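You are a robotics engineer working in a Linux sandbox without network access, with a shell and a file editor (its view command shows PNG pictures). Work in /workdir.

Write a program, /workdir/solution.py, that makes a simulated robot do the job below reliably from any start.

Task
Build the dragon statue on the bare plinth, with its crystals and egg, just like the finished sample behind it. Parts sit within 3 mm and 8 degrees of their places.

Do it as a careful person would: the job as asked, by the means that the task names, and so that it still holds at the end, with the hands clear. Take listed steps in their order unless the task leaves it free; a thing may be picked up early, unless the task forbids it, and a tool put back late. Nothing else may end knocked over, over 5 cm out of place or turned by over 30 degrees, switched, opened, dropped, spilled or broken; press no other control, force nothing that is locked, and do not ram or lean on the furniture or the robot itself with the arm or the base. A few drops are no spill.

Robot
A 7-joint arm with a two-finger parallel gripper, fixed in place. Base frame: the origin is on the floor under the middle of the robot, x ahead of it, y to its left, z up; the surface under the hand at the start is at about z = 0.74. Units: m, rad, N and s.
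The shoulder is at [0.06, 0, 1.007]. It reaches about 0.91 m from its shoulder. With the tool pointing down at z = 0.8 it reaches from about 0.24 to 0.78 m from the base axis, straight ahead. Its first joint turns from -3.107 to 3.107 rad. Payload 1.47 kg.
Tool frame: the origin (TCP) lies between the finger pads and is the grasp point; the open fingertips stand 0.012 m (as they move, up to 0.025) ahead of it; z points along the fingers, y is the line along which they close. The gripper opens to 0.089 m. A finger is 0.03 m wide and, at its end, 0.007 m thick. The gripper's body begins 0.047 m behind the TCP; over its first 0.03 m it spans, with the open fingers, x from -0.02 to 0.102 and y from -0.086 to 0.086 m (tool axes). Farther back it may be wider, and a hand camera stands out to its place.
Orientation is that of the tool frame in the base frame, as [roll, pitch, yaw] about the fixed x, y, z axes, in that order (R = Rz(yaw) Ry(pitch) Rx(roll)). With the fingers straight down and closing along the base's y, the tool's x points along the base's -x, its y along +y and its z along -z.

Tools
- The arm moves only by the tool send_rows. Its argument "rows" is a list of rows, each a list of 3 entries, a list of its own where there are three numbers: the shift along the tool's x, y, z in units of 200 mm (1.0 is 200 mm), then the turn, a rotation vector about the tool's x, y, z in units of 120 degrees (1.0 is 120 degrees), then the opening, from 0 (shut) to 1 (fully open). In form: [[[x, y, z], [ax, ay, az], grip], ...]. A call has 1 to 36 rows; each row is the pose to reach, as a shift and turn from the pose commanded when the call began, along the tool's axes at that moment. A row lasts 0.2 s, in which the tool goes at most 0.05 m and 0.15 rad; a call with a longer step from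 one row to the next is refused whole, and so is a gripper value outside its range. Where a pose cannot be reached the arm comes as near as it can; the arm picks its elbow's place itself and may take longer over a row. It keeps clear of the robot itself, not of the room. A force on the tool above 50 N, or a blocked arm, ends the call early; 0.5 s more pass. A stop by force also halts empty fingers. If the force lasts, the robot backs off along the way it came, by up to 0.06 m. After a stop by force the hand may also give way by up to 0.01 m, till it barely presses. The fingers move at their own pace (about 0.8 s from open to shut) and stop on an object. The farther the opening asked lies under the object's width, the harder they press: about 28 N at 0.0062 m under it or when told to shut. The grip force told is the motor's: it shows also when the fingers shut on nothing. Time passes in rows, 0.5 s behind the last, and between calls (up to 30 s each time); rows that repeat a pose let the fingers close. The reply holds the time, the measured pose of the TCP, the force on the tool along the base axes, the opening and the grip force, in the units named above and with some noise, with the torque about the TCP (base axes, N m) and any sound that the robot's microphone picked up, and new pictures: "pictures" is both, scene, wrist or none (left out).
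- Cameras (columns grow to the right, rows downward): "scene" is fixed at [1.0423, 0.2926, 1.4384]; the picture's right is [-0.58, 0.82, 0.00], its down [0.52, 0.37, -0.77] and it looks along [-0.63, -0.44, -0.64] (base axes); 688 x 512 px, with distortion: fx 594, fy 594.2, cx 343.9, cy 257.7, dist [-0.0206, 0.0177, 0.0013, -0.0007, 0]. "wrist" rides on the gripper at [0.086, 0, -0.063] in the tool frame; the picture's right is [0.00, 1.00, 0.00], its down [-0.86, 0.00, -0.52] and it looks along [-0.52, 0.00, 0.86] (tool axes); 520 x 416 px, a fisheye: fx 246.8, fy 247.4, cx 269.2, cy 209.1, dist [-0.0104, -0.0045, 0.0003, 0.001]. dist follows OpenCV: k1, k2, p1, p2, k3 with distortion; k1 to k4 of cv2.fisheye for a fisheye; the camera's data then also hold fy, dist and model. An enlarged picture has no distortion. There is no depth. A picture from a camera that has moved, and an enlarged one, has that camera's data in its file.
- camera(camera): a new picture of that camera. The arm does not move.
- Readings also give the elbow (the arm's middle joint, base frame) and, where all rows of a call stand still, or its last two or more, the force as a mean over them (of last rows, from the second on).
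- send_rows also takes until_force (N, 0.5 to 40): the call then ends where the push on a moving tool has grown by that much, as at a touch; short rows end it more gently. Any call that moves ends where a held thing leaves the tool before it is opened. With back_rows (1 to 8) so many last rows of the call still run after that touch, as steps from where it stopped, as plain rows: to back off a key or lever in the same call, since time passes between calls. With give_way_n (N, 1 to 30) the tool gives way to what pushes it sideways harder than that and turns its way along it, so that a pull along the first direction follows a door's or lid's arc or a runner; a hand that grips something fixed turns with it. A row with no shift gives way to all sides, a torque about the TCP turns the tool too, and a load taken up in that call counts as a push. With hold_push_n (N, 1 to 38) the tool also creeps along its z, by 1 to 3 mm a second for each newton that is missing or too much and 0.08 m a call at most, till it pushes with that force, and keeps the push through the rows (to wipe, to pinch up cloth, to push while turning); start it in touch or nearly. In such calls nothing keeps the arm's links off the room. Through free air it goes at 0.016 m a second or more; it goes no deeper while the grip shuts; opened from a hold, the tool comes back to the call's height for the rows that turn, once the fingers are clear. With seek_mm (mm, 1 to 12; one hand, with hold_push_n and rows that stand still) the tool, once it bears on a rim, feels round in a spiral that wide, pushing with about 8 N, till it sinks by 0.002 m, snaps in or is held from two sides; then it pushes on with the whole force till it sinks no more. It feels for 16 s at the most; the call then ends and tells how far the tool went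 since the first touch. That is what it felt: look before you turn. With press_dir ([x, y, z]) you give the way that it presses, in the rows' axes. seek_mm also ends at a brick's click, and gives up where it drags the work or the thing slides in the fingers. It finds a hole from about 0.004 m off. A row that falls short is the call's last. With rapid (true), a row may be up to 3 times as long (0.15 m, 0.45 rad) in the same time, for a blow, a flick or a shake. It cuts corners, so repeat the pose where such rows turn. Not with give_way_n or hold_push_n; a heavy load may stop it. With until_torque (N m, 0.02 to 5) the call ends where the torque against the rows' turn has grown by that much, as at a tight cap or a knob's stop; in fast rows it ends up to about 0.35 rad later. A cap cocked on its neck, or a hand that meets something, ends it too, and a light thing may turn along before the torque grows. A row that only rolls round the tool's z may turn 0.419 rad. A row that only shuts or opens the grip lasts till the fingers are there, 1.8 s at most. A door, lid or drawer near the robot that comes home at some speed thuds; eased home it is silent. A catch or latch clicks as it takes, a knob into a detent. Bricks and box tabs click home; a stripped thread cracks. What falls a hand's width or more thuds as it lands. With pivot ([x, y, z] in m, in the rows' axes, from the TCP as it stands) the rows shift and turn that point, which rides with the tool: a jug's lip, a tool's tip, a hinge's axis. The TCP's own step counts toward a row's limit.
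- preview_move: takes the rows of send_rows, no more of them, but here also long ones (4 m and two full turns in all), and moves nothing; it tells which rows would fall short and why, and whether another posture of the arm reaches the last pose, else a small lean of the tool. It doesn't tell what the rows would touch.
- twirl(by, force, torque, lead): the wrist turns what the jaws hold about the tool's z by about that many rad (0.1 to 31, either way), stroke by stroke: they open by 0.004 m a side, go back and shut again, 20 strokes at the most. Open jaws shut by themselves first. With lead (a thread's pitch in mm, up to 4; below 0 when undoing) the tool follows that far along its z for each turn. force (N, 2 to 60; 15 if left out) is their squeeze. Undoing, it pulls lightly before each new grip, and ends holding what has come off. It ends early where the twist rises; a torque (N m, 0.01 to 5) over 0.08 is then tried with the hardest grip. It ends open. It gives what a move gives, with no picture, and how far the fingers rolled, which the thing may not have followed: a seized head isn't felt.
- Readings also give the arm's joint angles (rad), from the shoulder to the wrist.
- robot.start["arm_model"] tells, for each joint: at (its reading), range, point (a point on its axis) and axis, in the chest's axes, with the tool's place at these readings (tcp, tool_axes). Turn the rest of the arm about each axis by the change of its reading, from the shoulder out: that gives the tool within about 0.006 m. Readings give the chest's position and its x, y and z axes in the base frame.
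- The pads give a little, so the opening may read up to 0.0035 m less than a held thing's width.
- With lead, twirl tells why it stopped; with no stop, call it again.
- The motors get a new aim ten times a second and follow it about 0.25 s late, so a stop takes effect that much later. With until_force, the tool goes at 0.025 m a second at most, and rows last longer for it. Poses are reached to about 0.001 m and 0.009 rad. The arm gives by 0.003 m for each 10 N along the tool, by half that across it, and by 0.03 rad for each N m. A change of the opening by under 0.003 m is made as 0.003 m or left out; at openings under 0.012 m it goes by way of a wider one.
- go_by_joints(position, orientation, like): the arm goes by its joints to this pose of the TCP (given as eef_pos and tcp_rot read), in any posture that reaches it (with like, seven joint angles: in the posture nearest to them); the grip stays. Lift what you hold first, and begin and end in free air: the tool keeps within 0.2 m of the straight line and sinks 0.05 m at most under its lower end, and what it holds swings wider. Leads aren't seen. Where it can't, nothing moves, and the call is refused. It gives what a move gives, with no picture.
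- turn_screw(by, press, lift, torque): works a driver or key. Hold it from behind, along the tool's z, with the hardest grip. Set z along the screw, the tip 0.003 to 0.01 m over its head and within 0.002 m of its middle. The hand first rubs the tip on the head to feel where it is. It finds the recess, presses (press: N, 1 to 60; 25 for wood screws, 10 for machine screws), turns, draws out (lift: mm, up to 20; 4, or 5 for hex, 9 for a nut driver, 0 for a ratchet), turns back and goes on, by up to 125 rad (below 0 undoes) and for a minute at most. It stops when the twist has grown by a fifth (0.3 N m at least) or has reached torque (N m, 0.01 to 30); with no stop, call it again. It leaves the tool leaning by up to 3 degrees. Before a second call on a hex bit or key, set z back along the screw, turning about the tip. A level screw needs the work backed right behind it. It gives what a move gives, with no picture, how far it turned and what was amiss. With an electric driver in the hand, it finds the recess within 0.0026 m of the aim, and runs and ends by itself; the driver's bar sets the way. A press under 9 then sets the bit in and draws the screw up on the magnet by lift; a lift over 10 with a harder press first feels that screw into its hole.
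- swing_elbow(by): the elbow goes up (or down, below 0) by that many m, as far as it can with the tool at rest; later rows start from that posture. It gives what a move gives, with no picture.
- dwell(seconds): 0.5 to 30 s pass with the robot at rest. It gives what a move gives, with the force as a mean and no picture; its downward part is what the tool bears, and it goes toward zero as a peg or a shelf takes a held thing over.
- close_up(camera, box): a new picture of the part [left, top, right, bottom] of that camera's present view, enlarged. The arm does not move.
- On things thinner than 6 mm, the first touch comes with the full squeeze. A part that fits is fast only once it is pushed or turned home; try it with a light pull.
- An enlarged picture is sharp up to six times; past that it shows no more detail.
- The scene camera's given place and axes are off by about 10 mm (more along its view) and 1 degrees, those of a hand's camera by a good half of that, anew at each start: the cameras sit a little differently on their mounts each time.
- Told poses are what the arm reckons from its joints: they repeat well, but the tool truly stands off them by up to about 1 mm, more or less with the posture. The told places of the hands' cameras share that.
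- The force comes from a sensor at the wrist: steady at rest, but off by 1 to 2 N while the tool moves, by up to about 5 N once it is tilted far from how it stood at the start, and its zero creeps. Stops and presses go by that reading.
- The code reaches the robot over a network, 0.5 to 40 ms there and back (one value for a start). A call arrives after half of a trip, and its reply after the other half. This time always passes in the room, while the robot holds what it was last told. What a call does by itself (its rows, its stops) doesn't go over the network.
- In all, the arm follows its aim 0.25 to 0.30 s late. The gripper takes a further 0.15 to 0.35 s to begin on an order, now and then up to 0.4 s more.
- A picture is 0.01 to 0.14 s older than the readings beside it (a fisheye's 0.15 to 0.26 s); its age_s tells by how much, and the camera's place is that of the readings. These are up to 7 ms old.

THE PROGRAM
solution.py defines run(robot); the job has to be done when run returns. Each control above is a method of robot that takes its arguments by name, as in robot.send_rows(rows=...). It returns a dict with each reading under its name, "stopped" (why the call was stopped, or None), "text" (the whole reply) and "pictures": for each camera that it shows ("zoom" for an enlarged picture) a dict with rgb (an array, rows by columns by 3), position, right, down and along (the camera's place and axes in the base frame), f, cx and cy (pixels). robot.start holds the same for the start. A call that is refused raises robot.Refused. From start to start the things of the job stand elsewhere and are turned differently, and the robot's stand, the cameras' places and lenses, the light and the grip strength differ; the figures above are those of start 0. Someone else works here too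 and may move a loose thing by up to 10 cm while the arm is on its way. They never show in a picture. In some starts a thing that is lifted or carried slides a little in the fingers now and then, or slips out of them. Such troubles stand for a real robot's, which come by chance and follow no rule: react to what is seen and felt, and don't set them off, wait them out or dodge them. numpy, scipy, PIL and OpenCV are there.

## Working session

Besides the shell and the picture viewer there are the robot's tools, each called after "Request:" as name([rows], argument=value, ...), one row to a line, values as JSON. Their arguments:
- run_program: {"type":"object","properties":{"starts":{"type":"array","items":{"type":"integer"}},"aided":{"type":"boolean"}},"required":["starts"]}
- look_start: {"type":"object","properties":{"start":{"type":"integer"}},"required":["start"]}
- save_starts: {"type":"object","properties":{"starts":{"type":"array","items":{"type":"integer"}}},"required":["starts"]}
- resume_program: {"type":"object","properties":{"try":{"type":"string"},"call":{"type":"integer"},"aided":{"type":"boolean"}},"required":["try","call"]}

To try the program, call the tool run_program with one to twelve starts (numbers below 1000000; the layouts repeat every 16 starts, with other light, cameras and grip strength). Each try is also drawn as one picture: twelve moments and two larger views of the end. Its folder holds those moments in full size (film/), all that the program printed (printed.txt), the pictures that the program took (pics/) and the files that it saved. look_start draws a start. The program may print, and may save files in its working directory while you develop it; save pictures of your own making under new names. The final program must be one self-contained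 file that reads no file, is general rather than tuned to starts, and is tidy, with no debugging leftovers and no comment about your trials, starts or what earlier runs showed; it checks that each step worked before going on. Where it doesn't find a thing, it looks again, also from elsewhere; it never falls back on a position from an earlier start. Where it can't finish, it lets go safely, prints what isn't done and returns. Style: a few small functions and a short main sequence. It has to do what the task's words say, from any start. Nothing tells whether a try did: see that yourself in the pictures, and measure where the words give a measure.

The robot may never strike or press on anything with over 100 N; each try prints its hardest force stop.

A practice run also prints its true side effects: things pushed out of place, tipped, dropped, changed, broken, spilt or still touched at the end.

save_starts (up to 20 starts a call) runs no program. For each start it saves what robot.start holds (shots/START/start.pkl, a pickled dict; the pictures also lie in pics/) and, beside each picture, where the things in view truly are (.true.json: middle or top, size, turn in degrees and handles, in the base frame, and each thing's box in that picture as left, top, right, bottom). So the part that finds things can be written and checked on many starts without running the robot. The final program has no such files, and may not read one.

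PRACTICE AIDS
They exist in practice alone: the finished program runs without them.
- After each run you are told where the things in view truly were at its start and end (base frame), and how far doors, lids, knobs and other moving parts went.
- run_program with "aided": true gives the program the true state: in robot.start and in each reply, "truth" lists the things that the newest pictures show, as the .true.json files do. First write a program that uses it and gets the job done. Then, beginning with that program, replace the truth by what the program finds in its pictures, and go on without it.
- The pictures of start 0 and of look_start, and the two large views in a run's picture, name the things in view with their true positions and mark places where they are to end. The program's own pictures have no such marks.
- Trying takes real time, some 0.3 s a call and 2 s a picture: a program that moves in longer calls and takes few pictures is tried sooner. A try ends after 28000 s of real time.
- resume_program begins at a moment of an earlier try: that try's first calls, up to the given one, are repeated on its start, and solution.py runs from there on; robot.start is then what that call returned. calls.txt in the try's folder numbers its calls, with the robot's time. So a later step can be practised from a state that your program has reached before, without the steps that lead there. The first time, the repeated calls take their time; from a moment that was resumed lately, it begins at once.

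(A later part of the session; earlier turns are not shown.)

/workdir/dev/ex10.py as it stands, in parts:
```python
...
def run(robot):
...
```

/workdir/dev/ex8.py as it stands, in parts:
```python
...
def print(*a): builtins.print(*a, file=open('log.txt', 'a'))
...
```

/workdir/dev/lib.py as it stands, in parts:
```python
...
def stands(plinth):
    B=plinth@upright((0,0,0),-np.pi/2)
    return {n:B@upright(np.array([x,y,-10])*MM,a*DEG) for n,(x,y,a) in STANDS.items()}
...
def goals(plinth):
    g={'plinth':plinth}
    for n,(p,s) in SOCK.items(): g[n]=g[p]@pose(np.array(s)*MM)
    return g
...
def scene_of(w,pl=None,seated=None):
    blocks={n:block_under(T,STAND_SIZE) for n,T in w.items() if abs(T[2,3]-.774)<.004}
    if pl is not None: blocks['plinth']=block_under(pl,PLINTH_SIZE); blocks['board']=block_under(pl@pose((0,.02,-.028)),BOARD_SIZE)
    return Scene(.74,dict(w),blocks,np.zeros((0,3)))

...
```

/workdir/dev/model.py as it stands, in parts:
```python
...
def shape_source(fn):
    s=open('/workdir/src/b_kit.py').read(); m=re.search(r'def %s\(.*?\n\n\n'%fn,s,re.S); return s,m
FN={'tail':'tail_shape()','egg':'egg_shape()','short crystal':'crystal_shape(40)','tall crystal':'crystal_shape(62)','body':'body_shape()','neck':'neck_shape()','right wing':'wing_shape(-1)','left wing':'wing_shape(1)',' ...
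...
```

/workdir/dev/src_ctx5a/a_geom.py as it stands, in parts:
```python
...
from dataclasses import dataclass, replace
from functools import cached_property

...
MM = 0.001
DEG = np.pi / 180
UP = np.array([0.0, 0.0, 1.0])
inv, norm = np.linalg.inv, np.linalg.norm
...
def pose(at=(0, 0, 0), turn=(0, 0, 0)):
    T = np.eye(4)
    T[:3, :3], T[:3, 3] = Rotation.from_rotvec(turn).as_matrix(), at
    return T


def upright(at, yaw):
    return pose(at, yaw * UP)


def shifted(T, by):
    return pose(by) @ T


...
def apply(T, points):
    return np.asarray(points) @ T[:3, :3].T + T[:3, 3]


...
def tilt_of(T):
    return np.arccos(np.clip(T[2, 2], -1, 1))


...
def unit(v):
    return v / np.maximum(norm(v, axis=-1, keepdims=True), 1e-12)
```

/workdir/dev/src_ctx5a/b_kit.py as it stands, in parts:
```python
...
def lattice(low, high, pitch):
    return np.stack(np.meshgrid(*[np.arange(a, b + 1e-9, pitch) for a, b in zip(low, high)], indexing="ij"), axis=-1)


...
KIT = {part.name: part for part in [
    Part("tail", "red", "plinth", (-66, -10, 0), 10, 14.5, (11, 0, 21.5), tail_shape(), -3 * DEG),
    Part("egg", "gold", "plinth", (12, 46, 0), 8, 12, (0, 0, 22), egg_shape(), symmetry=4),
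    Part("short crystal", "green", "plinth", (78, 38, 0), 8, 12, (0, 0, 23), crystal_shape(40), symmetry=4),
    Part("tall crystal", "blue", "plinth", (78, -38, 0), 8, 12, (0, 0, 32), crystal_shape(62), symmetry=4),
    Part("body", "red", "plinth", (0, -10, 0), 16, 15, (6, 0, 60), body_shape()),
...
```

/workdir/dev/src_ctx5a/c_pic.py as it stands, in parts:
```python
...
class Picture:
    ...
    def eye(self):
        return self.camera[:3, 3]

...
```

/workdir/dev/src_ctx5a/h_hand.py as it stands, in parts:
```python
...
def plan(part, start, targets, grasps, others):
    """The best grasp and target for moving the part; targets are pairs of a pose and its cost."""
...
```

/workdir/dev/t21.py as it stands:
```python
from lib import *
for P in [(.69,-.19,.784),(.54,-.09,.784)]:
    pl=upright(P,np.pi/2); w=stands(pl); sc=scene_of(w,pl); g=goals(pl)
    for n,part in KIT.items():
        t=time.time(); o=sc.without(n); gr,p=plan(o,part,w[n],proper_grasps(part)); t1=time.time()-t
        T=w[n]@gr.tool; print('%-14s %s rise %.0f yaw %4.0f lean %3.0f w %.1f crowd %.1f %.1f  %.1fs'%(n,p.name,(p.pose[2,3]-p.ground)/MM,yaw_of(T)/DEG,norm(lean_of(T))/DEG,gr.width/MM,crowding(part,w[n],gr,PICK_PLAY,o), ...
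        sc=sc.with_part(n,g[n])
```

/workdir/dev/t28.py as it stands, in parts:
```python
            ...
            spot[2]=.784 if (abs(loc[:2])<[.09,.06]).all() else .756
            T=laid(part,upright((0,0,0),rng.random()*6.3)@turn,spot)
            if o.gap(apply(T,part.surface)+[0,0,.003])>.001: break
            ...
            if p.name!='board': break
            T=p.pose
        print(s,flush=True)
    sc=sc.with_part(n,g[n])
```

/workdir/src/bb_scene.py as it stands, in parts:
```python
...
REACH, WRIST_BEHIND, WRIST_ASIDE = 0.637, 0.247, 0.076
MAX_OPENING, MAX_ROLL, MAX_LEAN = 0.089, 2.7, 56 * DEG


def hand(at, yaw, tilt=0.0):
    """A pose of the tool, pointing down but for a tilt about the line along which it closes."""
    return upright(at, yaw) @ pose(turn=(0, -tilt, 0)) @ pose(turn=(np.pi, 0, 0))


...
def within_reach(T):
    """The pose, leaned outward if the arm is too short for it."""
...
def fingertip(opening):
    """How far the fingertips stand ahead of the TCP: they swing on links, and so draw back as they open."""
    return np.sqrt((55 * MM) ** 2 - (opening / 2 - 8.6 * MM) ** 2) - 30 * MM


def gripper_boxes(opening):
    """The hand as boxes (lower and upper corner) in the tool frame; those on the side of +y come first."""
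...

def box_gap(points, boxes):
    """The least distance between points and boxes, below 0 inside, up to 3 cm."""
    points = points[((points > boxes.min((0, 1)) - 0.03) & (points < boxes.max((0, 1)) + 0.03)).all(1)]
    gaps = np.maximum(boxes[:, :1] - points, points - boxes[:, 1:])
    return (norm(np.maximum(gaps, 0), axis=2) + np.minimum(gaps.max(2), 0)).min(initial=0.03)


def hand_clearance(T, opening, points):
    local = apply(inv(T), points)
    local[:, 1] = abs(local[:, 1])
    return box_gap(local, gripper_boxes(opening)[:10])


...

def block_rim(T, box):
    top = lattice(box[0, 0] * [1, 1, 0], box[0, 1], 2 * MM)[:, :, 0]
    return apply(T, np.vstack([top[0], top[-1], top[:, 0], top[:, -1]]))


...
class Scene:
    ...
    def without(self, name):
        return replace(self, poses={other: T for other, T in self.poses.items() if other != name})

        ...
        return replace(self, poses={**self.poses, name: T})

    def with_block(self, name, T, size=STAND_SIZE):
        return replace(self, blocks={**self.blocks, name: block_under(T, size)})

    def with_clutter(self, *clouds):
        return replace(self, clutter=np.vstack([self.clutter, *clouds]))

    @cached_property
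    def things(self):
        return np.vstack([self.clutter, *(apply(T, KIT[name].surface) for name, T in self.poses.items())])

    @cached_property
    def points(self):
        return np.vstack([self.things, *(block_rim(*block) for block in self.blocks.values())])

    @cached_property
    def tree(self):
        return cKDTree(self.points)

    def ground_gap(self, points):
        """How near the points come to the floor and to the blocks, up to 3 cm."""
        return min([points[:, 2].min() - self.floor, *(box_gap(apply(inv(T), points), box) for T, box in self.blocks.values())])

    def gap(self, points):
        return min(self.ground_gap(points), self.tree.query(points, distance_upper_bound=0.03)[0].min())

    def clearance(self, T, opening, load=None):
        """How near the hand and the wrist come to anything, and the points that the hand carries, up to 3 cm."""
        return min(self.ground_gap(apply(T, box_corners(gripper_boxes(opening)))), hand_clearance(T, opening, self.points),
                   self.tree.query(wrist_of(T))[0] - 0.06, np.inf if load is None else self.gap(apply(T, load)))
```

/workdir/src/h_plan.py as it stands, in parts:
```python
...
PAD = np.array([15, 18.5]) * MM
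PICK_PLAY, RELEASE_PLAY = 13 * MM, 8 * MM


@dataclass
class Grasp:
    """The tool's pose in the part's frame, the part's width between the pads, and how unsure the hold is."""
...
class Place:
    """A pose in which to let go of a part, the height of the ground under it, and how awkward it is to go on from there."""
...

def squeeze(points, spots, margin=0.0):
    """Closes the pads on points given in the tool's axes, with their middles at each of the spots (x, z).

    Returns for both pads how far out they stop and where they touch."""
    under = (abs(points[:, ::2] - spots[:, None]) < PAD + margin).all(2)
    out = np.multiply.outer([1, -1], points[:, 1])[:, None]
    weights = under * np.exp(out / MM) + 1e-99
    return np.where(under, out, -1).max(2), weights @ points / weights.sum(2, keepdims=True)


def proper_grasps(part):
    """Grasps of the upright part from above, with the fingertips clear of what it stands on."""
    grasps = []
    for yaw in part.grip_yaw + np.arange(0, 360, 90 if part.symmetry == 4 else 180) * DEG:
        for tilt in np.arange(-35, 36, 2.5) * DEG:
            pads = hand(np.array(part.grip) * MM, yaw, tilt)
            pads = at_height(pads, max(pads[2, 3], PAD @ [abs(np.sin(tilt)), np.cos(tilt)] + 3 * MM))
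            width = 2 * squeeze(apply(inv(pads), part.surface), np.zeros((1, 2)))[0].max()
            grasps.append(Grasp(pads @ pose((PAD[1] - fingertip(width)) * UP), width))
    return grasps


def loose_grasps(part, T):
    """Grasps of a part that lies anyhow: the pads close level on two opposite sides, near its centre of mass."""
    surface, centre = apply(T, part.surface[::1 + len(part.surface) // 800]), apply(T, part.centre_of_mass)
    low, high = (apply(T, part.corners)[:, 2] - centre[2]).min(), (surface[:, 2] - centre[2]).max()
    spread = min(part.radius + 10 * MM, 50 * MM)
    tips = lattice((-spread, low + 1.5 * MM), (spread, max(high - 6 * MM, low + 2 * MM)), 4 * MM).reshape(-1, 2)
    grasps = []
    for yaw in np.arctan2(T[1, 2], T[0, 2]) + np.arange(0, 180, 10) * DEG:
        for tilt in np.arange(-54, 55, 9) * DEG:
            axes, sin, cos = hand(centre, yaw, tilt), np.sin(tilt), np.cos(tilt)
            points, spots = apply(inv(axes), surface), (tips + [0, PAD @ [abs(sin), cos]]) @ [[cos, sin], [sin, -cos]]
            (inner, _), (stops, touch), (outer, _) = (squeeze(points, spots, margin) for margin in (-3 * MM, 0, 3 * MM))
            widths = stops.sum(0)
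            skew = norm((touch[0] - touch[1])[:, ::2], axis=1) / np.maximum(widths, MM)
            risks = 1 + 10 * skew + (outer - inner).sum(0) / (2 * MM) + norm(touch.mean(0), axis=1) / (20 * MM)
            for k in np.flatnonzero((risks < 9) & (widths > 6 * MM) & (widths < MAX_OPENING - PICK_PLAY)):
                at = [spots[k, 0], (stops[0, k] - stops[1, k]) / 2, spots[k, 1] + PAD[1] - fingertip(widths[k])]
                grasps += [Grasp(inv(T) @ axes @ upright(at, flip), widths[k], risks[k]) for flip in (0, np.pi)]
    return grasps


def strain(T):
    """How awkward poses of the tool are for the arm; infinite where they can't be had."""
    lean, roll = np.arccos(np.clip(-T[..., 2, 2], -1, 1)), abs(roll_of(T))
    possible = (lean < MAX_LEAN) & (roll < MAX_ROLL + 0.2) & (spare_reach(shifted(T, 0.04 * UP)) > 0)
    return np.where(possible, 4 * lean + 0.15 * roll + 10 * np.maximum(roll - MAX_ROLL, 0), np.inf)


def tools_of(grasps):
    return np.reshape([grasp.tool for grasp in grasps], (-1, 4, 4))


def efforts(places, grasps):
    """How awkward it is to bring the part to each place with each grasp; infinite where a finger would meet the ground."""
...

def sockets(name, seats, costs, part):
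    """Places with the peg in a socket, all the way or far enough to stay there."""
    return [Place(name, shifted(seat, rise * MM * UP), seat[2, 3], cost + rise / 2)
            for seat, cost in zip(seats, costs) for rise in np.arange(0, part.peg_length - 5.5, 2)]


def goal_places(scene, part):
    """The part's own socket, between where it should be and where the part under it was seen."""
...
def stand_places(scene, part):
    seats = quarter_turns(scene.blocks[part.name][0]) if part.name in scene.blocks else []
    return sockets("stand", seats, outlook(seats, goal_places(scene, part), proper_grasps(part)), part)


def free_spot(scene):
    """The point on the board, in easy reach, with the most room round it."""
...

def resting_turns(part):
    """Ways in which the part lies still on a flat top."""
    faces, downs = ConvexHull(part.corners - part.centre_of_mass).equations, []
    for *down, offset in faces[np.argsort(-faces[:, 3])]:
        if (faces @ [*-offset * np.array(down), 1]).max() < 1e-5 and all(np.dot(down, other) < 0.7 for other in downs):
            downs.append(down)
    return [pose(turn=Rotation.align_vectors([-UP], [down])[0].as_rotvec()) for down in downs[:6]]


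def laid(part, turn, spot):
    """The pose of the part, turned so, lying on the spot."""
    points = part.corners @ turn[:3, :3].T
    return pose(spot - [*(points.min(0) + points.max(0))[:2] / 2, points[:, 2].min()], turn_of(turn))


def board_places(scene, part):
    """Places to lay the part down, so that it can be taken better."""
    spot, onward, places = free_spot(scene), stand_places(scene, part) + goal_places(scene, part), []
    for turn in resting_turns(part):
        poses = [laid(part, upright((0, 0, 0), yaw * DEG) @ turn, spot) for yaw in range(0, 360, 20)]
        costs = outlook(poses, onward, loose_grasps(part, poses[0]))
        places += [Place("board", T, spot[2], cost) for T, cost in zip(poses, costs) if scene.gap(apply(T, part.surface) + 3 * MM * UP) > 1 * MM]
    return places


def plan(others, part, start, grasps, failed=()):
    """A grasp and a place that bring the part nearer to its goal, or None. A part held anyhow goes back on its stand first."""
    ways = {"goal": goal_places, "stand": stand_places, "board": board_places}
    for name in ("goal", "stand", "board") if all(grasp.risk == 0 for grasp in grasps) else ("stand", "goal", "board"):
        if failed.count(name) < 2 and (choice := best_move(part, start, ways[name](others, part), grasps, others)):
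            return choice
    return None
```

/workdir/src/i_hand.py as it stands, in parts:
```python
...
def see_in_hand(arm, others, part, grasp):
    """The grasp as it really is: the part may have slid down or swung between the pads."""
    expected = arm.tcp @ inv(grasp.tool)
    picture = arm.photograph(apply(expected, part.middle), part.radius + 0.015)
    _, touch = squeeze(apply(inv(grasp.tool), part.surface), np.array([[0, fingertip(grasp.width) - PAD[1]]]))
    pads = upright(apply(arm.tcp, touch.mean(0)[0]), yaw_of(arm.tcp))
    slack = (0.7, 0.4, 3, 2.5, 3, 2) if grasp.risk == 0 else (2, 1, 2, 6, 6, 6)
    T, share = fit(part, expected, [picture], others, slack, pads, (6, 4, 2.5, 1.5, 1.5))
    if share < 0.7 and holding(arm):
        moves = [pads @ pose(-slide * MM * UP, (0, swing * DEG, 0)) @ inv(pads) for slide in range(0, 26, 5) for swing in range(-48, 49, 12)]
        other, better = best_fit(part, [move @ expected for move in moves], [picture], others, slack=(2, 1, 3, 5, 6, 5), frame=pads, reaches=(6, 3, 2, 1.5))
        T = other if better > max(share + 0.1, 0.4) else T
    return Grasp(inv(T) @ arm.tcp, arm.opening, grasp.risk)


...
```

```bash
cd /workdir && python3 - <<'E'
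def sub(f,a,b):
    s=open(f).read(); assert s.count(a)==1,(f,a,s.count(a)); open(f,'w').write(s.replace(a,b))
sub('src/a_geom.py','from functools import cached_property','from functools import cache, cached_property')
f='src/bb_scene.py'
sub(f,'''def box_gap(points, boxes):''','''@cache
def hand_points(opening):
    """Points about 12 mm apart on the outside of the hand."""
    boxes = gripper_boxes(opening)
    points = np.vstack([lattice(low, high, (high - low) / np.ceil((high - low) / 0.012)).reshape(-1, 3) for low, high in boxes])
    inside = (points > boxes[:, :1] + [MM, -MM, -MM]) & (points < boxes[:, 1:] - MM)
    return points[~inside.all(2).any(0)].astype(np.float32)


def box_gap(points, boxes):''')
sub(f,'''def block_rim(T, box):
    top = lattice(box[0, 0] * [1, 1, 0], box[0, 1], 2 * MM)[:, :, 0]
    return apply(T, np.vstack([top[0], top[-1], top[:, 0], top[:, -1]]))
''','''def block_top(T, box):
    return apply(T, lattice(box[0, 0] * [1, 1, 0], box[0, 1], 2 * MM)[:, :, 0])


def block_rim(T, box):
    top = block_top(T, box)
    return np.vstack([top[0], top[-1], top[:, 0], top[:, -1]])
''')
sub(f,'''    def ground_gap(self, points):''','''    @cached_property
    def skyline(self):
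        """How high things stand round each spot, as a map with its middle at the base and cells of CELL."""
        tops = np.vstack([self.things, *(block_top(*block).reshape(-1, 3) for block in self.blocks.values())])
        heights = np.full((2 * MAP, 2 * MAP), self.floor, np.float32)
        np.maximum.at(heights, tuple(np.clip(tops[:, 1::-1] / CELL + MAP, 0, 2 * MAP - 1).round().astype(int).T), tops[:, 2])
        return cv2.dilate(heights, np.ones((3, 3)))

    def open_to(self, tools, openings):
        """Roughly, for many poses at once, whether the hand can come down to them."""
        clear, steps = np.zeros(len(tools), bool), np.round(openings / (4 * MM))
        for step in np.unique(steps):
            chosen = tools[steps == step].astype(np.float32)
            x, y, z = (chosen[:, k, :3] @ hand_points(step * 4 * MM).T + chosen[:, k, 3:] for k in range(3))
            clear[steps == step] = (z > cv2.remap(self.skyline, x / CELL + MAP, y / CELL + MAP, cv2.INTER_NEAREST)).all(1)
        return clear

    def ground_gap(self, points):''')
sub(f,'''MAX_OPENING, MAX_ROLL, MAX_LEAN = 0.089, 2.7, 56 * DEG
''','''MAX_OPENING, MAX_ROLL, MAX_LEAN = 0.089, 2.7, 56 * DEG
CELL, MAP = 3 * MM, 400
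''')
sub('src/b_kit.py','''np.arange(a, b + 1e-9, pitch) for a, b in zip(low, high)]''','''np.arange(a, b + 1e-9, step) for a, b, step in np.broadcast(low, high, pitch)]''')
f='src/h_plan.py'
s=open(f).read()
a=s.index('def tools_of'); b=s.index('def sockets')
s=s[:a]+'''def efforts(others, grasps, places, play):
    """How awkward each grasp is at each place; infinite where the arm can't get there or a finger would meet the ground."""
    tools, widths = np.reshape([grasp.tool for grasp in grasps], (-1, 4, 4)), np.array([grasp.width for grasp in grasps])
    costs = np.full((len(places), len(grasps)), np.inf)
    for row, place in zip(costs, places):
        T = place.pose @ tools
        lowest = T[:, 2, 3] + fingertip(widths) * T[:, 2, 2] - PAD[0] * abs(T[:, 2, 0]) - (widths / 2 + 13 * MM) * abs(T[:, 2, 1])
        high = lowest > place.ground + 1 * MM
        row[high] = place.cost + strain(T[high])
        row[row < np.inf] += 6 * ~others.open_to(T[row < np.inf], widths[row < np.inf] + play)
    return costs


def outlook(others, grasps, starts, places):
    """For each start, how awkward it is at best to get the part from there to one of the places."""
    onward = efforts(others, grasps, places, RELEASE_PLAY).min(0, initial=np.inf) + [grasp.risk for grasp in grasps]
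    best = np.argsort(onward)[:1500]
    return (efforts(others, [grasps[k] for k in best], starts, PICK_PLAY) + onward[best]).min(1, initial=40)


def crowding(others, part, T, grasp, play):
    """How tight it is for the hand on its way to and from the part at T; infinite where it would touch something."""
    opening, own, tight = min(grasp.width + play, MAX_OPENING), apply(T, part.surface), 0
    for rise in (0, 0.02, 0.04, 0.07, 0.1):
        tool = within_reach(shifted(T @ grasp.tool, rise * UP))
        gaps = np.array([hand_clearance(tool, opening, points) for points in (others.things, own)]) / MM
        if gaps.min() < 0.5 or (rise < 0.03 and others.clearance(tool, opening) < 0.5 * MM):
            return np.inf
        tight = max(tight, *([10, 4] - gaps))
    return tight


def best_move(others, part, start, places, grasps):
    """The best grasp and place, or None; there is no start if the part is in the hand already."""
    costs = efforts(others, grasps, places, RELEASE_PLAY) + [grasp.risk for grasp in grasps]
    if start is not None:
        costs += efforts(others, grasps, [Place("start", start, others.floor)], PICK_PLAY)
    axes, best, choice = np.reshape([grasp.tool[:3, :3] for grasp in grasps], (-1, 9)), np.inf, None
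    for _ in range(300):
        if costs.min(initial=np.inf) >= best:
            break
        i, k = np.unravel_index(costs.argmin(), costs.shape)
        at_start = 0 if start is None else crowding(others, part, start, grasps[k], PICK_PLAY)
        at_end = 0 if at_start == np.inf else crowding(others, part, places[i].pose, grasps[k], RELEASE_PLAY)
        if costs[i, k] + max(at_start, at_end) < best:
            best, choice = costs[i, k] + max(at_start, at_end), (grasps[k], places[i])
        alike = axes @ axes[k] > 2.999
        costs[:, alike] += min(at_start, 2)
        costs[i, alike] += min(at_end, 2)
        costs[i if at_start < np.inf else slice(None), k] = np.inf
    return choice


'''+s[b:]
s=s.replace('''    return sockets("stand", seats, outlook(seats, goal_places(scene, part), proper_grasps(part)), part)''','''    costs = outlook(scene, proper_grasps(part), [Place("stand", T, T[2, 3]) for T in seats], goal_places(scene, part))
    return sockets("stand", seats, costs - costs.min(initial=np.inf), part)''')
s=s.replace('''        costs = outlook(poses, onward, loose_grasps(part, poses[0]))
        places += [Place("board", T, spot[2], cost) for T, cost in zip(poses, costs) if scene.gap(apply(T, part.surface) + 3 * MM * UP) > 1 * MM]
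''','''        ways = [Place("board", T, spot[2]) for T in poses if scene.gap(apply(T, part.surface) + 6 * MM * UP) > 4 * MM]
        places += [replace(way, cost=cost) for way, cost in zip(ways, outlook(scene, loose_grasps(part, poses[0]), ways, onward))]
''')
s=s.replace('best_move(part, start, ways[name](others, part), grasps, others)','best_move(others, part, start, ways[name](others, part), grasps)')
s=s.replace('''            risks = 1 + 10 * skew + (outer - inner).sum(0) / (2 * MM) + norm(touch.mean(0), axis=1) / (20 * MM)
            for k in np.flatnonzero((risks < 9) &''','''            risks = 10 * skew + ((outer - inner).sum(0) + norm(touch.mean(0), axis=1) / 10 + widths / 8) / (2 * MM)
            for k in np.flatnonzero((risks < 9) &''')
open(f,'w').write(s)
sub('dev/t21.py','crowding(part,w[n],gr,PICK_PLAY,o),crowding(part,p.pose,gr,RELEASE_PLAY,o)','crowding(o,part,w[n],gr,PICK_PLAY),crowding(o,part,p.pose,gr,RELEASE_PLAY)')
E
python3 -c "
import sys; sys.path.insert(0,'dev')
from lib import *
print(len(hand_points(.04)))"; python3 dev/t21.py | cut -c1-90; (timeout 500 python3 dev/t28.py "tail egg short tall" > /tmp/a.txt &  timeout 500 python3 dev/t28.py "neck head body" > /tmp/b.txt; wait); cat /tmp/a.txt /tmp/b.txt
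```

```text
1099
tail           goal rise 0 yaw  -93 lean   5 w 20.0 crowd 0.0 0.0  0.1s 0.0 [-120.  100.  
egg            goal rise 0 yaw   90 lean   0 w 24.6 crowd 0.0 0.0  0.1s 0.0 [-120.  100.  
short crystal  goal rise 0 yaw   -0 lean   0 w 19.2 crowd 0.0 0.0  0.1s 0.0 [-120.  100.  
tall crystal   goal rise 0 yaw   -0 lean   2 w 19.1 crowd 0.0 0.0  0.0s 0.0 [-120.  100.  
body           goal rise 0 yaw  -90 lean   0 w 49.1 crowd 0.0 0.0  0.1s 0.0 [-120.  120.  
neck           goal rise 0 yaw   -0 lean  20 w 21.6 crowd 0.0 0.1  0.0s 0.0 [-120.  120.  
right wing     goal rise 0 yaw  -58 lean  23 w 11.0 crowd 0.0 0.0  0.0s 0.0 [-120.  120.  
left wing      goal rise 0 yaw   58 lean   8 w 11.2 crowd 0.0 7.7  1.1s 0.0 [-120.  120.  
head           goal rise 0 yaw  -90 lean   0 w 26.7 crowd 0.0 1.1  0.4s 0.0 [-120.  120.  
tail           goal rise 0 yaw  -93 lean   5 w 20.0 crowd 0.0 0.0  0.1s 0.0 [-120.   90.  
egg            goal rise 0 yaw   90 lean   0 w 24.6 crowd 0.0 0.0  0.1s 0.0 [-120.   90.  
short crystal  goal rise 0 yaw   -0 lean   0 w 19.2 crowd 0.0 0.0  0.1s 0.0 [-120.   90.  
tall crystal   goal rise 0 yaw   -0 lean   0 w 19.1 crowd 0.0 0.0  0.0s 0.0 [-120.   90.  
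body           goal rise 0 yaw   90 lean   0 w 49.1 crowd 0.0 0.0  0.0s 0.0 [-120.  120.  
neck           goal rise 0 yaw  180 lean   0 w 21.6 crowd 0.0 0.1  0.1s 0.0 [-120.  120.  
right wing     goal rise 0 yaw  -58 lean   0 w 11.5 crowd 0.0 0.0  0.0s 0.0 [-120.  120.  
left wing      goal rise 0 yaw   58 lean   0 w 11.2 crowd 0.0 7.6  2.8s 0.0 [-120.  120.  
head           goal rise 0 yaw   90 lean   0 w 26.7 crowd 0.0 1.1  0.4s 0.0 [-120.  120.  
tail          tilt 136 down [-0.3 -0.6  0.7] at [ 48. -89.   0.] top  107: | board(n13128 r4.7 w19 l0>0 up20 2+25s) | board(n13128 r4.7 w19 l0>0 up20 2+19s) | board(n13128 r4.7 w19 l0>0 up20 2+25s) | board(n13128 r4.7 w19 l0>0 up20 2+29s)
tail          tilt  54 down [ 0.   0.8 -0.6] at [ -2. -85.   0.] top -130: | stand(n13478 r4.3 w10 l0>54 up0 3+4s)
tail          tilt  44 down [-0.7  0.1 -0.7] at [  8. -61.   0.] top -169: | stand(n26318 r2.6 w20 l45>1 up0 3+3s)
tail          tilt  83 down [ 0.9 -0.4 -0.1] at [-102. -123.  -28.] top -119: | stand(n22706 r5.9 w12 l36>47 up0 6+2s)
egg           tilt  88 down [ 0.4  0.9 -0. ] at [-55. 266. -28.] top   62: | board(n16558 r4.9 w30 l0>0 up12 2+24s) | stand(n16558 r1.8 w25 l54>34 up0 2+1s)
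egg           tilt  88 down [-0.9  0.4 -0. ] at [-58. 134. -28.] top -178: | board(n16548 r3.2 w45 l9>9 up12 2+21s) | stand(n16548 r1.8 w25 l54>34 up0 1+0s)
egg           tilt  88 down [ 0.9 -0.4 -0. ] at [-33. 133. -28.] top   71: | board(n16544 r4.4 w27 l0>0 up12 1+26s) | stand(n16544 r1.8 w25 l54>34 up0 1+0s)
egg           tilt  88 down [-0.4 -0.9 -0. ] at [-112.  138.  -28.] top   37: | board(n16540 r2.5 w25 l0>0 up12 2+30s) | stand(n16540 r1.8 w25 l54>34 up0 1+0s)
egg           tilt 101 down [0.9 0.4 0.2] at [-39.  13.   0.] top   26: | board(n17660 r1.6 w25 l0>0 up15 2+24s) | stand(n17660 r2.8 w25 l54>47 up0 2+0s)
egg           tilt 101 down [-0.4  0.9  0.2] at [-145.  149.  -28.] top -136: | stand(n17676 r2.8 w25 l54>47 up0 2+1s)
short crystal tilt  86 down [ 0.  -1.  -0.1] at [ 24. 134. -28.] top   34: | board(n10000 r6.3 w49 l9>9 up8 2+32s) | stand(n10000 r2.0 w19 l54>32 up0 1+0s)
short crystal tilt  86 down [-1.   0.  -0.1] at [-38. 131. -28.] top   26: | board(n9984 r7.6 w45 l9>9 up8 1+27s) | stand(n9984 r1.9 w19 l45>41 up0 1+0s)
short crystal tilt  86 down [ 1.   0.  -0.1] at [ 24. 236. -28.] top  170: | stand(n9992 r3.4 w19 l36>53 up2 1+3s)
short crystal tilt  86 down [-0.   1.  -0.1] at [-46. 224. -28.] top   22: | board(n10686 r8.5 w24 l9>9 up8 2+37s) | stand(n10686 r1.8 w19 l54>32 up0 2+0s)
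short crystal tilt   0 down [ 0. -0. -1.] at [-62. 146. -28.] top   -0: NONE (116) 29s
tall crystal  tilt  88 down [-0. -1. -0.] at [ 81.  60. -28.] top  -91: | board(n7488 r6.0 w73 l0>0 up8 2+47s) | stand(n7488 r2.1 w19 l54>34 up0 1+1s)
body          tilt 101 down [-0.1 -1.   0.2] at [ 48. -14.   0.] top  129: | stand(n9902 r8.3 w64 l54>47 up0 6+0s)
body          tilt 101 down [-0.1  1.   0.2] at [15. -2.  0.] top   97: | stand(n9084 r7.7 w74 l54>47 up0 5+1s)
body          tilt 107 down [-0.8 -0.6  0.3] at [-99. 144. -28.] top   -7: | board(n17166 r5.6 w10 l0>0 up44 16+88s) | stand(n17166 r6.5 w45 l54>54 up0 15+1s)
body          tilt 107 down [-0.8  0.6  0.3] at [-111.  101.  -28.] top -104: | stand(n20442 r6.0 w40 l54>54 up0 15+1s)
body          tilt 180 down [0. 0. 1.] at [ 1. 51.  0.] top   98: | board(n41284 r4.5 w16 l36>44 up49 17+107s) | stand(n41444 r4.5 w48 l45>55 up0 21+3s)
body          tilt 100 down [ 1.  -0.   0.2] at [55. 19.  0.] top   -1: | board(n41444 r4.6 w48 l0>0 up49 22+115s) | stand(n41444 r5.1 w45 l54>49 up0 19+2s)
neck          tilt  93 down [-0.  1.  0.] at [ -42. -200.  -28.] top  121: | stand(n12226 r8.1 w45 l54>48 up0 2+1s)
```

```bash
cd /workdir && cat > dev/t29.py <<'E'
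from lib import *
import cProfile,pstats
P=(.64,-.14,.784); pl=upright(P,np.pi/2); w=stands(pl); sc=scene_of(w,pl); g=goals(pl)
part=KIT[sys.argv[1]]; o=sc.without(part.name)
T=laid(part,upright((0,0,0),1.)@resting_turns(part)[0],np.array([.68,-.2,.784]))
cProfile.run('c=plan(o,part,T,loose_grasps(part,T))','/tmp/prof'); pstats.Stats('/tmp/prof').sort_stats('cumtime').print_stats(16)
E
python3 dev/t29.py tail | tail -22 | cut -c1-130; nproc; python3 -c "
import numpy as np; np.show_config()" | grep -iE "name|thread" | head
```

```text
   Ordered by: cumulative time
   List reduced from 244 to 16 due to restriction <16>

   ncalls  tottime  percall  cumtime  percall filename:lineno(function)
        1    0.000    0.000   20.053   20.053 {built-in method builtins.exec}
        1    0.003    0.003   20.053   20.053 <string>:1(<module>)
        1    0.000    0.000   18.064   18.064 h_plan:182(plan)
        5    0.387    0.077   12.617    2.523 h_plan:46(loose_grasps)
        1    0.015    0.015   12.261   12.261 h_plan:172(board_places)
     3626    5.444    0.002   10.678    0.003 h_plan:24(squeeze)
     4680    0.004    0.000   10.676    0.002 h_plan:57(<genexpr>)
   120340    7.374    0.000    7.374    0.000 {method 'reduce' of 'numpy.ufunc' objects}
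        3    0.043    0.014    5.780    1.927 h_plan:106(best_move)
    20629    0.011    0.000    5.293    0.000 {method 'all' of 'numpy.ndarray' objects}
      590    0.018    0.000    4.283    0.007 h_plan:94(crowding)
     4558    0.025    0.000    3.553    0.001 bb_scene:89(hand_clearance)
    15127    1.108    0.000    3.373    0.000 bb_scene:82(box_gap)
       18    0.184    0.010    2.854    0.159 h_plan:74(efforts)
      290    0.666    0.002    2.406    0.008 bb_scene:164(open_to)


2
      "name": "gcc",
      "name": "cython",
      "name": "gcc",
      "name": "scipy-openblas",
      "openblas configuration": "OpenBLAS 0.3.30  USE64BITINT DYNAMIC_ARCH NO_AFFINITY Haswell MAX_THREADS=64",
      "name": "scipy-openblas",
      "openblas configuration": "OpenBLAS 0.3.30  USE64BITINT DYNAMIC_ARCH NO_AFFINITY Haswell MAX_THREADS=64",
numpy/__config__.py:155: UserWarning: Install `pyyaml` for better output
  warnings.warn("Install `pyyaml` for better output", stacklevel=1)
```

```bash
cd /workdir && python3 - <<'E'
def sub(f,a,b):
    s=open(f).read(); assert s.count(a)==1,(f,a,s.count(a)); open(f,'w').write(s.replace(a,b))
f='src/bb_scene.py'
sub(f,'''    points = points[((points > boxes.min((0, 1)) - 0.03) & (points < boxes.max((0, 1)) + 0.03)).all(1)]
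    gaps = np.maximum(boxes[:, :1] - points, points - boxes[:, 1:])
    return (norm(np.maximum(gaps, 0), axis=2) + np.minimum(gaps.max(2), 0)).min(initial=0.03)
''','''    points, (low, high) = points.T.copy(), boxes.transpose(1, 0, 2)[..., None]
    points = points.compress(((points > low.min(0) - 0.03) & (points < high.max(0) + 0.03)).all(0), axis=1)
    gaps = np.maximum(low - points, points - high)
    return (norm(np.maximum(gaps, 0), axis=1) + np.minimum(gaps.max(1), 0)).min(initial=0.03)
''')
f='src/h_plan.py'
s=open(f).read()
a=s.index('def squeeze'); b=s.index('def proper_grasps')
s=s[:a]+'''def squeeze(points, spots):
    """Closes the pads on points given in the tool's axes, with their middles at each of the spots (x, z).

    Returns for both pads how far out they stop and where they touch, and how much the width changes if they are 3 mm off."""
    x, y, z = points.T
    beyond, out = np.maximum(abs(x - spots[:, :1]) - PAD[0], abs(z - spots[:, 1:]) - PAD[1]), np.array([[y], [-y]])
    inner, stops, outer = (np.where(beyond < margin, out, -1).max(2) for margin in (-3 * MM, 0, 3 * MM))
    weights = (beyond < 0) * np.exp(out / MM) + 1e-99
    return stops, weights @ points / weights.sum(2, keepdims=True), (outer - inner).sum(0)


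'''+s[b:]
a=s.index('def loose_grasps'); b=s.index('def strain')
s=s[:a]+'''def loose_grasps(part, T, coarse=1):
    """Grasps of a part that lies anyhow: the pads close level on two opposite sides, near its centre of mass."""
    surface, centre = apply(T, part.surface[::1 + len(part.surface) // 800]), apply(T, part.centre_of_mass)
    heights, spread = apply(T, part.corners)[:, 2] - centre[2], min(part.radius + 10 * MM, 50 * MM)
    low, pitch = heights.min() + 1.5 * MM, coarse * max(4 * MM, np.ptp(heights) / 12)
    corners = lattice((-spread, low), (spread, max(heights.max() - 6 * MM, low)), pitch).reshape(-1, 2)
    grasps = []
    for yaw in np.arctan2(T[1, 2], T[0, 2]) + np.arange(0, 180, 10 * coarse) * DEG:
        for tilt in np.arange(-54, 55, 9) * DEG:
            axes, sin, cos = hand(centre, yaw, tilt), np.sin(tilt), np.cos(tilt)
            spots = (corners + [0, PAD @ [abs(sin), cos]]) @ [[cos, sin], [sin, -cos]]
            stops, touch, wedge = squeeze(apply(inv(axes), surface), spots)
            widths = stops.sum(0)
            skew = norm((touch[0] - touch[1])[:, ::2], axis=1) / np.maximum(widths, MM)
            risks = 10 * skew + (wedge + norm(touch.mean(0), axis=1) / 10 + widths / 8) / (2 * MM)
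            for k in np.flatnonzero((risks < 10) & (widths > 6 * MM) & (widths < MAX_OPENING - PICK_PLAY)):
                tool = inv(T) @ axes @ pose([spots[k, 0], (stops[0, k] - stops[1, k]) / 2, spots[k, 1] + PAD[1] - fingertip(widths[k])])
                grasps += [Grasp(tool * flip, widths[k], risks[k]) for flip in (1, [-1, -1, 1, 1])]
    return grasps


'''+s[b:]
a=s.index('def resting_turns'); b=s.index('def plan')
s=s[:a]+'''def topple(part, downs):
    """For directions that point down in the part's frame, which ones do so after it is let go on a flat top."""
    corners = part.corners - part.centre_of_mass
    for _ in range(200):
        foot = corners[(downs @ corners.T).argmax(1)]
        downs = unit(downs - 0.01 * unit(foot - (foot * downs).sum(1, keepdims=True) * downs))
    return downs


def resting_turns(part):
    """The ways in which the part lies on a flat top."""
    downs = []
    for down in topple(part, Rotation.random(40, random_state=0).apply(UP)):
        downs += [down] if all(down @ other < 0.8 for other in downs) else []
    return [pose(turn=Rotation.align_vectors([-UP], [down])[0].as_rotvec()) for down in downs]


def laid(part, turn, spot):
    """A place for the part, turned so, on the spot."""
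    points = apply(turn, part.corners)
    return Place("board", shifted(turn, spot - [*(points.min(0) + points.max(0))[:2] / 2, points[:, 2].min()]), spot[2])


def board_places(scene, part):
    """Places to let go of the part, so that it comes to lie in a way in which it can be taken better."""
    spot, onward, places = free_spot(scene), stand_places(scene, part) + goal_places(scene, part), []
    tips = [np.eye(4)] + [pose(turn=angle * np.array([np.cos(way), np.sin(way), 0])) for angle in (0.4, 0.8) for way in np.arange(0, 360, 45) * DEG]
    for turn in resting_turns(part):
        lying = [laid(part, upright((0, 0, 0), yaw * DEG) @ turn, spot) for yaw in range(0, 360, 20)]
        costs = outlook(scene, loose_grasps(part, turn, coarse=2), lying, onward)
        falls_back = topple(part, -(tips @ turn)[:, 2, :3]) @ -turn[2, :3] > 0.9
        for k in np.argsort(costs)[:3]:
            places += [replace(laid(part, tip @ lying[k].pose, spot), cost=costs[k] + 3 * tilt_of(tip)) for tip in np.array(tips)[falls_back]]
    return [place for place in places if scene.gap(apply(place.pose, part.surface) + 6 * MM * UP) > 3 * MM]


'''+s[b:]
open(f,'w').write(s)
sub('src/i_hand.py','_, touch = squeeze(','_, touch, _ = squeeze(')
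sub('dev/t28.py','@turn,spot)','@turn,spot).pose')
sub('dev/t28.py','            T=p.pose\n','''            d=-p.pose[2,:3]; e=topple(part,d[None])[0]; T=laid(part,p.pose@pose(turn=Rotation.align_vectors([d],[e])[0].as_rotvec()),free_spot(o)).pose; s+=' t%.0f>%.0f'%(tilt_of(p.pose)/DEG,tilt_of(T)/DEG)\n''')
sub('dev/t29.py','.784]))','.784])).pose')
E
export OPENBLAS_NUM_THREADS=1; (timeout 550 python3 dev/t28.py "tail egg short neck" > /tmp/a.txt &  timeout 550 python3 dev/t28.py "head body right" > /tmp/b.txt; wait); cat /tmp/a.txt /tmp/b.txt | cut -c1-250
```

```text
tail          tilt 137 down [-0.3 -0.6  0.7] at [ 48. -89.   0.] top  110: | board(n16322 r4.1 w13 l54>4 up15 0+3s) t84>136 | board(n16380 r4.7 w19 l0>54 up15 0+4s) t84>136 | board(n16380 r4.7 w19 l0>54 up15 0+3s) t84>136 | board(n16380 r4.7 w19 l0>5
tail          tilt  69 down [ 0.6  0.7 -0.4] at [ -2. -85.   0.] top -168: | stand(n13340 r3.6 w12 l54>17 up0 0+0s)
tail          tilt  58 down [ 0.9  0.1 -0.5] at [  8. -61.   0.] top   23: | stand(n13930 r3.5 w10 l18>42 up0 0+0s)
tail          tilt  64 down [-0.7 -0.5 -0.4] at [  -6. -139.  -28.] top    6: | stand(n20254 r3.7 w12 l9>55 up0 0+0s)
tail          tilt  50 down [-0.2  0.7 -0.6] at [-102. -123.  -28.] top    5: | stand(n18830 r6.4 w40 l36>14 up2 0+1s)
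tail          tilt  98 down [-0.1 -1.   0.1] at [ -32. -171.  -28.] top  -99: | stand(n13638 r9.1 w19 l45>56 up0 0+0s)
egg           tilt 101 down [ 0.6 -0.8  0.2] at [-54. 126. -28.] top -148: | board(n19814 r6.4 w41 l9>9 up15 0+4s) t101>101 | stand(n19950 r2.6 w25 l54>47 up0 0+0s)
egg           tilt 101 down [0.9 0.4 0.2] at [-58. 134. -28.] top   46: | board(n19948 r6.9 w40 l18>15 up17 0+4s) t108>101 | stand(n19892 r2.6 w25 l45>56 up0 0+0s)
egg           tilt  88 down [ 0.4  0.9 -0. ] at [-33. 133. -28.] top  161: | board(n19052 r5.3 w44 l0>0 up12 0+4s) t88>88 | stand(n19034 r1.8 w25 l54>34 up0 0+0s)
egg           tilt  89 down [-0.9 -0.4 -0. ] at [-112.  138.  -28.] top   -9: | stand(n19064 r8.5 w24 l45>56 up2 0+0s)
egg           tilt  88 down [-0.9  0.4 -0. ] at [-39.  13.   0.] top  161: | stand(n19046 r1.8 w25 l54>34 up0 0+0s)
egg           tilt  88 down [-0.4 -0.9 -0. ] at [-145.  149.  -28.] top   -1: | board(n19058 r3.3 w24 l27>5 up18 0+4s) t111>101 | stand(n19860 r2.8 w25 l54>47 up0 0+0s)
egg           tilt 101 down [-0.4  0.9  0.2] at [-9. 87.  0.] top -124: | stand(n19854 r2.8 w25 l54>47 up0 0+0s)
short crystal tilt  87 down [-0.  -1.  -0.1] at [-38. 124. -28.] top  -30: | board(n11870 r7.4 w39 l9>9 up8 0+2s) t87>86 | stand(n11950 r2.1 w19 l36>50 up0 0+0s)
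short crystal tilt  86 down [ 1.  -0.  -0.1] at [-38. 131. -28.] top -154: | board(n11778 r4.6 w31 l36>13 up10 0+2s) t71>87 | stand(n11772 r1.8 w20 l54>34 up0 0+0s)
short crystal tilt  87 down [-0.   1.  -0.1] at [-46. 129. -28.] top -154: | board(n11880 r6.1 w31 l18>18 up8 0+3s) t87>87 | stand(n11862 r1.8 w19 l54>33 up0 0+0s)
short crystal tilt  87 down [-1.   0.  -0.1] at [ 24. 236. -28.] top  -10: | board(n11930 r3.5 w21 l18>5 up18 0+2s) t108>86 | stand(n11960 r1.9 w19 l54>32 up0 0+0s)
neck          tilt  91 down [ 0.2 -1.   0. ] at [ -36. -230.  -28.] top -145: | stand(n17288 r5.0 w29 l54>38 up0 0+0s)
neck          tilt  83 down [ 1.  -0.2 -0.1] at [ -37. -157.  -28.] top  -82: | stand(n17334 r8.8 w19 l36>48 up0 0+0s)
neck          tilt  85 down [ 0.7  0.7 -0.1] at [ -42. -200.  -28.] top   73: | board(n17828 r4.1 w26 l0>0 up14 0+4s) t85>88 | stand(n18718 r4.8 w26 l45>47 up0 0+0s)
neck          tilt  91 down [0.2 1.  0. ] at [ -32. -161.  -28.] top   93: | board(n17580 r4.8 w11 l0>0 up13 0+4s) t91>93 | stand(n15204 r4.5 w27 l54>40 up0 0+0s)
neck          tilt  98 down [-0.5 -0.9  0.1] at [ -71. -256.  -28.] top  154: | goal(n17508 r8.8 w20 l45>56 up0 0+1s)
body          tilt  99 down [ 0.1 -1.   0.2] at [ 48. -14.   0.] top  135: | stand(n8528 r7.7 w57 l45>54 up0 0+0s)
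body          tilt  21 down [ 0.4 -0.  -0.9] at [15. -2.  0.] top    3: | goal(n58 r0.0 w49 l14>8 up0 0+0s)
body          tilt 180 down [ 0. -0.  1.] at [-99. 144. -28.] top  132: | board(n16948 r4.3 w16 l18>39 up71 0+6s) t123>99 | stand(n14614 r4.5 w48 l54>45 up0 0+0s)
body          tilt  99 down [0.1 1.  0.2] at [-111.  137.  -28.] top   18: | board(n8064 r5.5 w60 l0>39 up26 1+4s) t60>99 | board(n7994 r5.5 w60 l0>39 up26 0+4s) t60>99 | board(n7994 r5.5 w60 l0>39 up26 0+4s) t60>99 | board(n7994 r5.5 w60 l0>39 up26 
body          tilt  37 down [-0.   0.6 -0.8] at [-80. 135. -28.] top   62: | stand(n9478 r6.1 w63 l18>20 up0 0+1s)
body          tilt  31 down [-0.5  0.  -0.9] at [55. 19.  0.] top  178: | stand(n15988 r4.5 w48 l27>4 up0 0+1s)
body          tilt 109 down [-0.7 -0.7  0.3] at [-144.  118.  -28.] top   38: | stand(n6512 r6.6 w52 l54>56 up0 0+0s)
body          tilt 107 down [-0.8  0.6  0.3] at [-165.  213.  -28.] top   56: | stand(n8838 r6.2 w57 l54>54 up0 0+0s)
body          tilt 100 down [ 1.  -0.   0.2] at [25.  5.  0.] top  -36: | board(n14548 r4.9 w48 l9>48 up34 0+5s) t43>21 | goal(n58 r0.0 w49 l11>10 up0 0+0s)
right wing    tilt  92 down [ 0.5 -0.9  0. ] at [ 48. -77.   0.] top  -89: | board(n1492 r7.1 w72 l0>23 up55 0+1s) t113>92 | board(n1448 r6.6 w74 l0>23 up51 0+2s) t99>92 | board(n1640 r7.1 w67 l0>23 up15 0+2s) t101>92 | board(n1610 r7.1 w67 l0>23 up1
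right wing    tilt  92 down [-0.5  0.8  0. ] at [ 53. -75.   0.] top   17: | board(n1578 r7.2 w14 l27>8 up58 0+1s) t110>92 | board(n1638 r6.3 w66 l0>23 up56 0+1s) t104>92 | board(n1792 r6.3 w66 l0>22 up56 0+2s) t104>92 | board(n1792 r6.3 w66 l0>22 up
right wing    tilt  55 down [-0.7  0.4 -0.6] at [114. -89. -28.] top  166: | stand(n924 r7.0 w8 l9>51 up0 0+0s)
head          tilt  73 down [ 0.2 -0.9 -0.3] at [ 51. 148. -28.] top  -24: | board(n10188 r3.7 w45 l0>0 up9 1+3s) t73>73 | stand(n10202 r6.4 w64 l54>32 up4 1+0s)
head          tilt 152 down [0.5 0.  0.9] at [ 60. 154. -28.] top  107: | board(n22274 r2.8 w20 l18>41 up29 1+5s) t106>72 | stand(n10276 r9.9 w63 l54>25 up0 0+1s)
head          tilt  72 down [ 0.2  0.9 -0.3] at [ 6. 77.  0.] top   36: | board(n10286 r9.4 w21 l27>5 up20 0+3s) t82>73 | stand(n10096 r7.2 w26 l27>50 up0 0+1s)
head          tilt  68 down [-0.9 -0.3 -0.4] at [ 14. 137. -28.] top   -1: | stand(n24320 r5.7 w11 l18>55 up0 1+0s)
head          tilt  38 down [ 0.4  0.5 -0.8] at [-76. 140. -28.] top  -81: | stand(n14284 r3.4 w24 l9>35 up2 0+0s)
head          tilt 116 down [0.4 0.8 0.4] at [-15. 134. -28.] top  -56: | board(n17312 r3.3 w10 l9>14 up17 0+3s) t94>73 | stand(n10146 r7.3 w26 l27>50 up0 0+1s)
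head          tilt  68 down [-0.8  0.5 -0.4] at [ 22. 237. -28.] top  126: | stand(n22840 r3.6 w6 l54>37 up0 1+0s)
```

```bash
cd /workdir && python3 - <<'E'
def sub(f,a,b):
    s=open(f).read(); assert s.count(a)==1,(f,a,s.count(a)); open(f,'w').write(s.replace(a,b))
f='src/h_plan.py'
sub(f,'''    for _ in range(200):
        foot = corners[(downs @ corners.T).argmax(1)]
        downs = unit(downs - 0.01 * unit(foot - (foot * downs).sum(1, keepdims=True) * downs))
''','''    for step in np.linspace(0.15, 0.005, 400):
        foot = corners[(downs @ corners.T).argmax(1)]
        downs = unit(downs - step * (foot / (foot * downs).sum(1, keepdims=True) - downs))
''')
sub(f,'''        for k in np.argsort(costs)[:3]:
''','''        costs += 4 * (1 - falls_back.mean()) + DICE.uniform(0, 2)
        for k in np.argsort(costs)[:3]:
''')
sub(f,'''PICK_PLAY, RELEASE_PLAY = 13 * MM, 8 * MM
''','''PICK_PLAY, RELEASE_PLAY = 13 * MM, 8 * MM
DICE = np.random.default_rng(0)
''')
E
python3 - <<'E'
import sys; sys.path.insert(0,'/workdir/dev')
from lib import *
for n,part in KIT.items():
    d=topple(part,Rotation.random(400,random_state=1).apply(UP)); t=time.time(); R=resting_turns(part); t=time.time()-t
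    print(n,'%.2fs'%t,' '.join('%.0f(%.0f%%)'%(tilt_of(T)/DEG,100*(d@-T[2,:3]>.9).mean()) for T in R), part.centre_of_mass/MM)
E
export OPENBLAS_NUM_THREADS=1; (timeout 550 python3 dev/t28.py "tail neck" > /tmp/a.txt &  timeout 550 python3 dev/t28.py "head body" > /tmp/b.txt; wait); cat /tmp/a.txt /tmp/b.txt | cut -c1-250
```

```text
tail 0.01s 135(56%) 69(16%) [-8.6   8.32 15.08]
egg 0.01s 101(15%) 88(11%) 88(12%) 88(12%) 88(13%) 88(12%) 101(12%) [ 0.    0.   13.39]
short crystal 0.01s 86(28%) 86(23%) 87(23%) 86(26%) [-0.3 -0.3 15. ]
tall crystal 0.01s 89(28%) 88(24%) 88(23%) 89(26%) [-0.22 -0.22 27.33]
body 0.03s 99(30%) 21(2%) 180(8%) 99(28%) 37(4%) 31(3%) 108(7%) 107(6%) 100(5%) [-0.67 -0.04 35.95]
neck 0.01s 94(45%) 84(12%) 94(40%) [ 2.1   0.03 21.  ]
right wing 0.02s 92(52%) 90(48%) [-28.01 -17.49  49.42]
left wing 0.02s 91(54%) 92(46%) [-27.67  17.31  49.14]
head 0.02s 72(41%) 153(12%) 73(34%) 73(11%) [ 5.05 -0.06 13.64]
tail          tilt 135 down [-0.3 -0.6  0.7] at [ 48. -89.   0.] top  107: | board(n16450 r3.4 w12 l0>0 up20 0+3s) t135>136 | board(n16414 r3.4 w12 l0>0 up20 0+3s) t135>136 | board(n16414 r3.4 w12 l0>0 up20 0+3s) t135>136 | board(n16414 r3.4 w12 l0>0
tail          tilt  69 down [ 0.6  0.7 -0.4] at [ -2. -85.   0.] top -168: | stand(n13230 r3.6 w12 l54>17 up0 0+0s)
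neck          tilt  94 down [-0.1 -1.   0.1] at [ -42. -208.  -28.] top   27: | board(n15314 r3.7 w28 l0>0 up12 0+3s) t94>93 | stand(n15364 r5.6 w29 l54>39 up0 0+0s)
neck          tilt  84 down [ 1.  -0.1 -0.1] at [-33. -45.   0.] top  105: | board(n17050 r7.6 w18 l0>0 up14 0+5s) t84>84 | stand(n17122 r2.1 w22 l45>39 up0 0+0s)
neck          tilt  94 down [-0.1  1.   0.1] at [  42. -258.  -28.] top   88: | board(n14960 r5.6 w51 l18>5 up24 0+2s) t105>93 | stand(n14986 r5.2 w20 l45>52 up0 0+0s)
body          tilt  99 down [ 0.1 -1.   0.2] at [ 48. -14.   0.] top  136: | stand(n8492 r8.3 w69 l54>45 up0 1+0s)
body          tilt  21 down [ 0.4 -0.  -0.9] at [15. -2.  0.] top    4: | goal(n58 r0.0 w49 l13>8 up0 0+0s)
body          tilt 180 down [-0. -0.  1.] at [-99. 144. -28.] top  -42: | board(n16848 r3.3 w16 l9>27 up74 0+6s) t145>101 | stand(n7988 r6.1 w60 l54>47 up0 1+0s)
body          tilt  99 down [0.1 1.  0.2] at [-111.  137.  -28.] top   18: | board(n8014 r3.9 w16 l9>9 up35 1+4s) t99>99 | stand(n7982 r6.7 w68 l54>45 up0 0+0s)
body          tilt  37 down [-0.   0.6 -0.8] at [55. 19.  0.] top   91: | stand(n9352 r6.5 w69 l18>20 up0 0+1s)
body          tilt  31 down [-0.5  0.  -0.9] at [54. 24.  0.] top -139: | stand(n16004 r4.4 w48 l27>4 up0 0+1s)
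body          tilt 108 down [-0.7 -0.7  0.3] at [-144.  118.  -28.] top   36: | stand(n6754 r6.4 w51 l54>55 up0 0+0s)
body          tilt 107 down [-0.8  0.6  0.3] at [-165.  213.  -28.] top   56: | stand(n8850 r6.2 w57 l54>54 up0 0+0s)
body          tilt 100 down [ 1.  -0.   0.2] at [25.  5.  0.] top  -36: | board(n14466 r4.9 w48 l9>49 up34 0+5s) t43>21 | goal(n58 r0.0 w49 l3>18 up0 0+0s)
head          tilt  72 down [ 0.2 -0.9 -0.3] at [26. 64.  0.] top   18: | stand(n10184 r8.5 w63 l27>50 up4 0+0s)
head          tilt 153 down [ 0.5 -0.   0.9] at [ 25. 156. -28.] top   94: | board(n22370 r2.7 w8 l9>50 up29 1+4s) t106>72 | stand(n10164 r6.4 w64 l54>32 up2 1+0s)
head          tilt  73 down [ 0.2  0.9 -0.3] at [ -7. 133. -28.] top  -26: | board(n10122 r3.7 w6 l0>0 up9 1+2s) t73>72 | stand(n10156 r9.9 w17 l27>53 up0 1+0s)
head          tilt  73 down [-1.   0.  -0.3] at [ 31. 145. -28.] top  107: | stand(n30726 r1.8 w26 l54>19 up0 1+0s)
```

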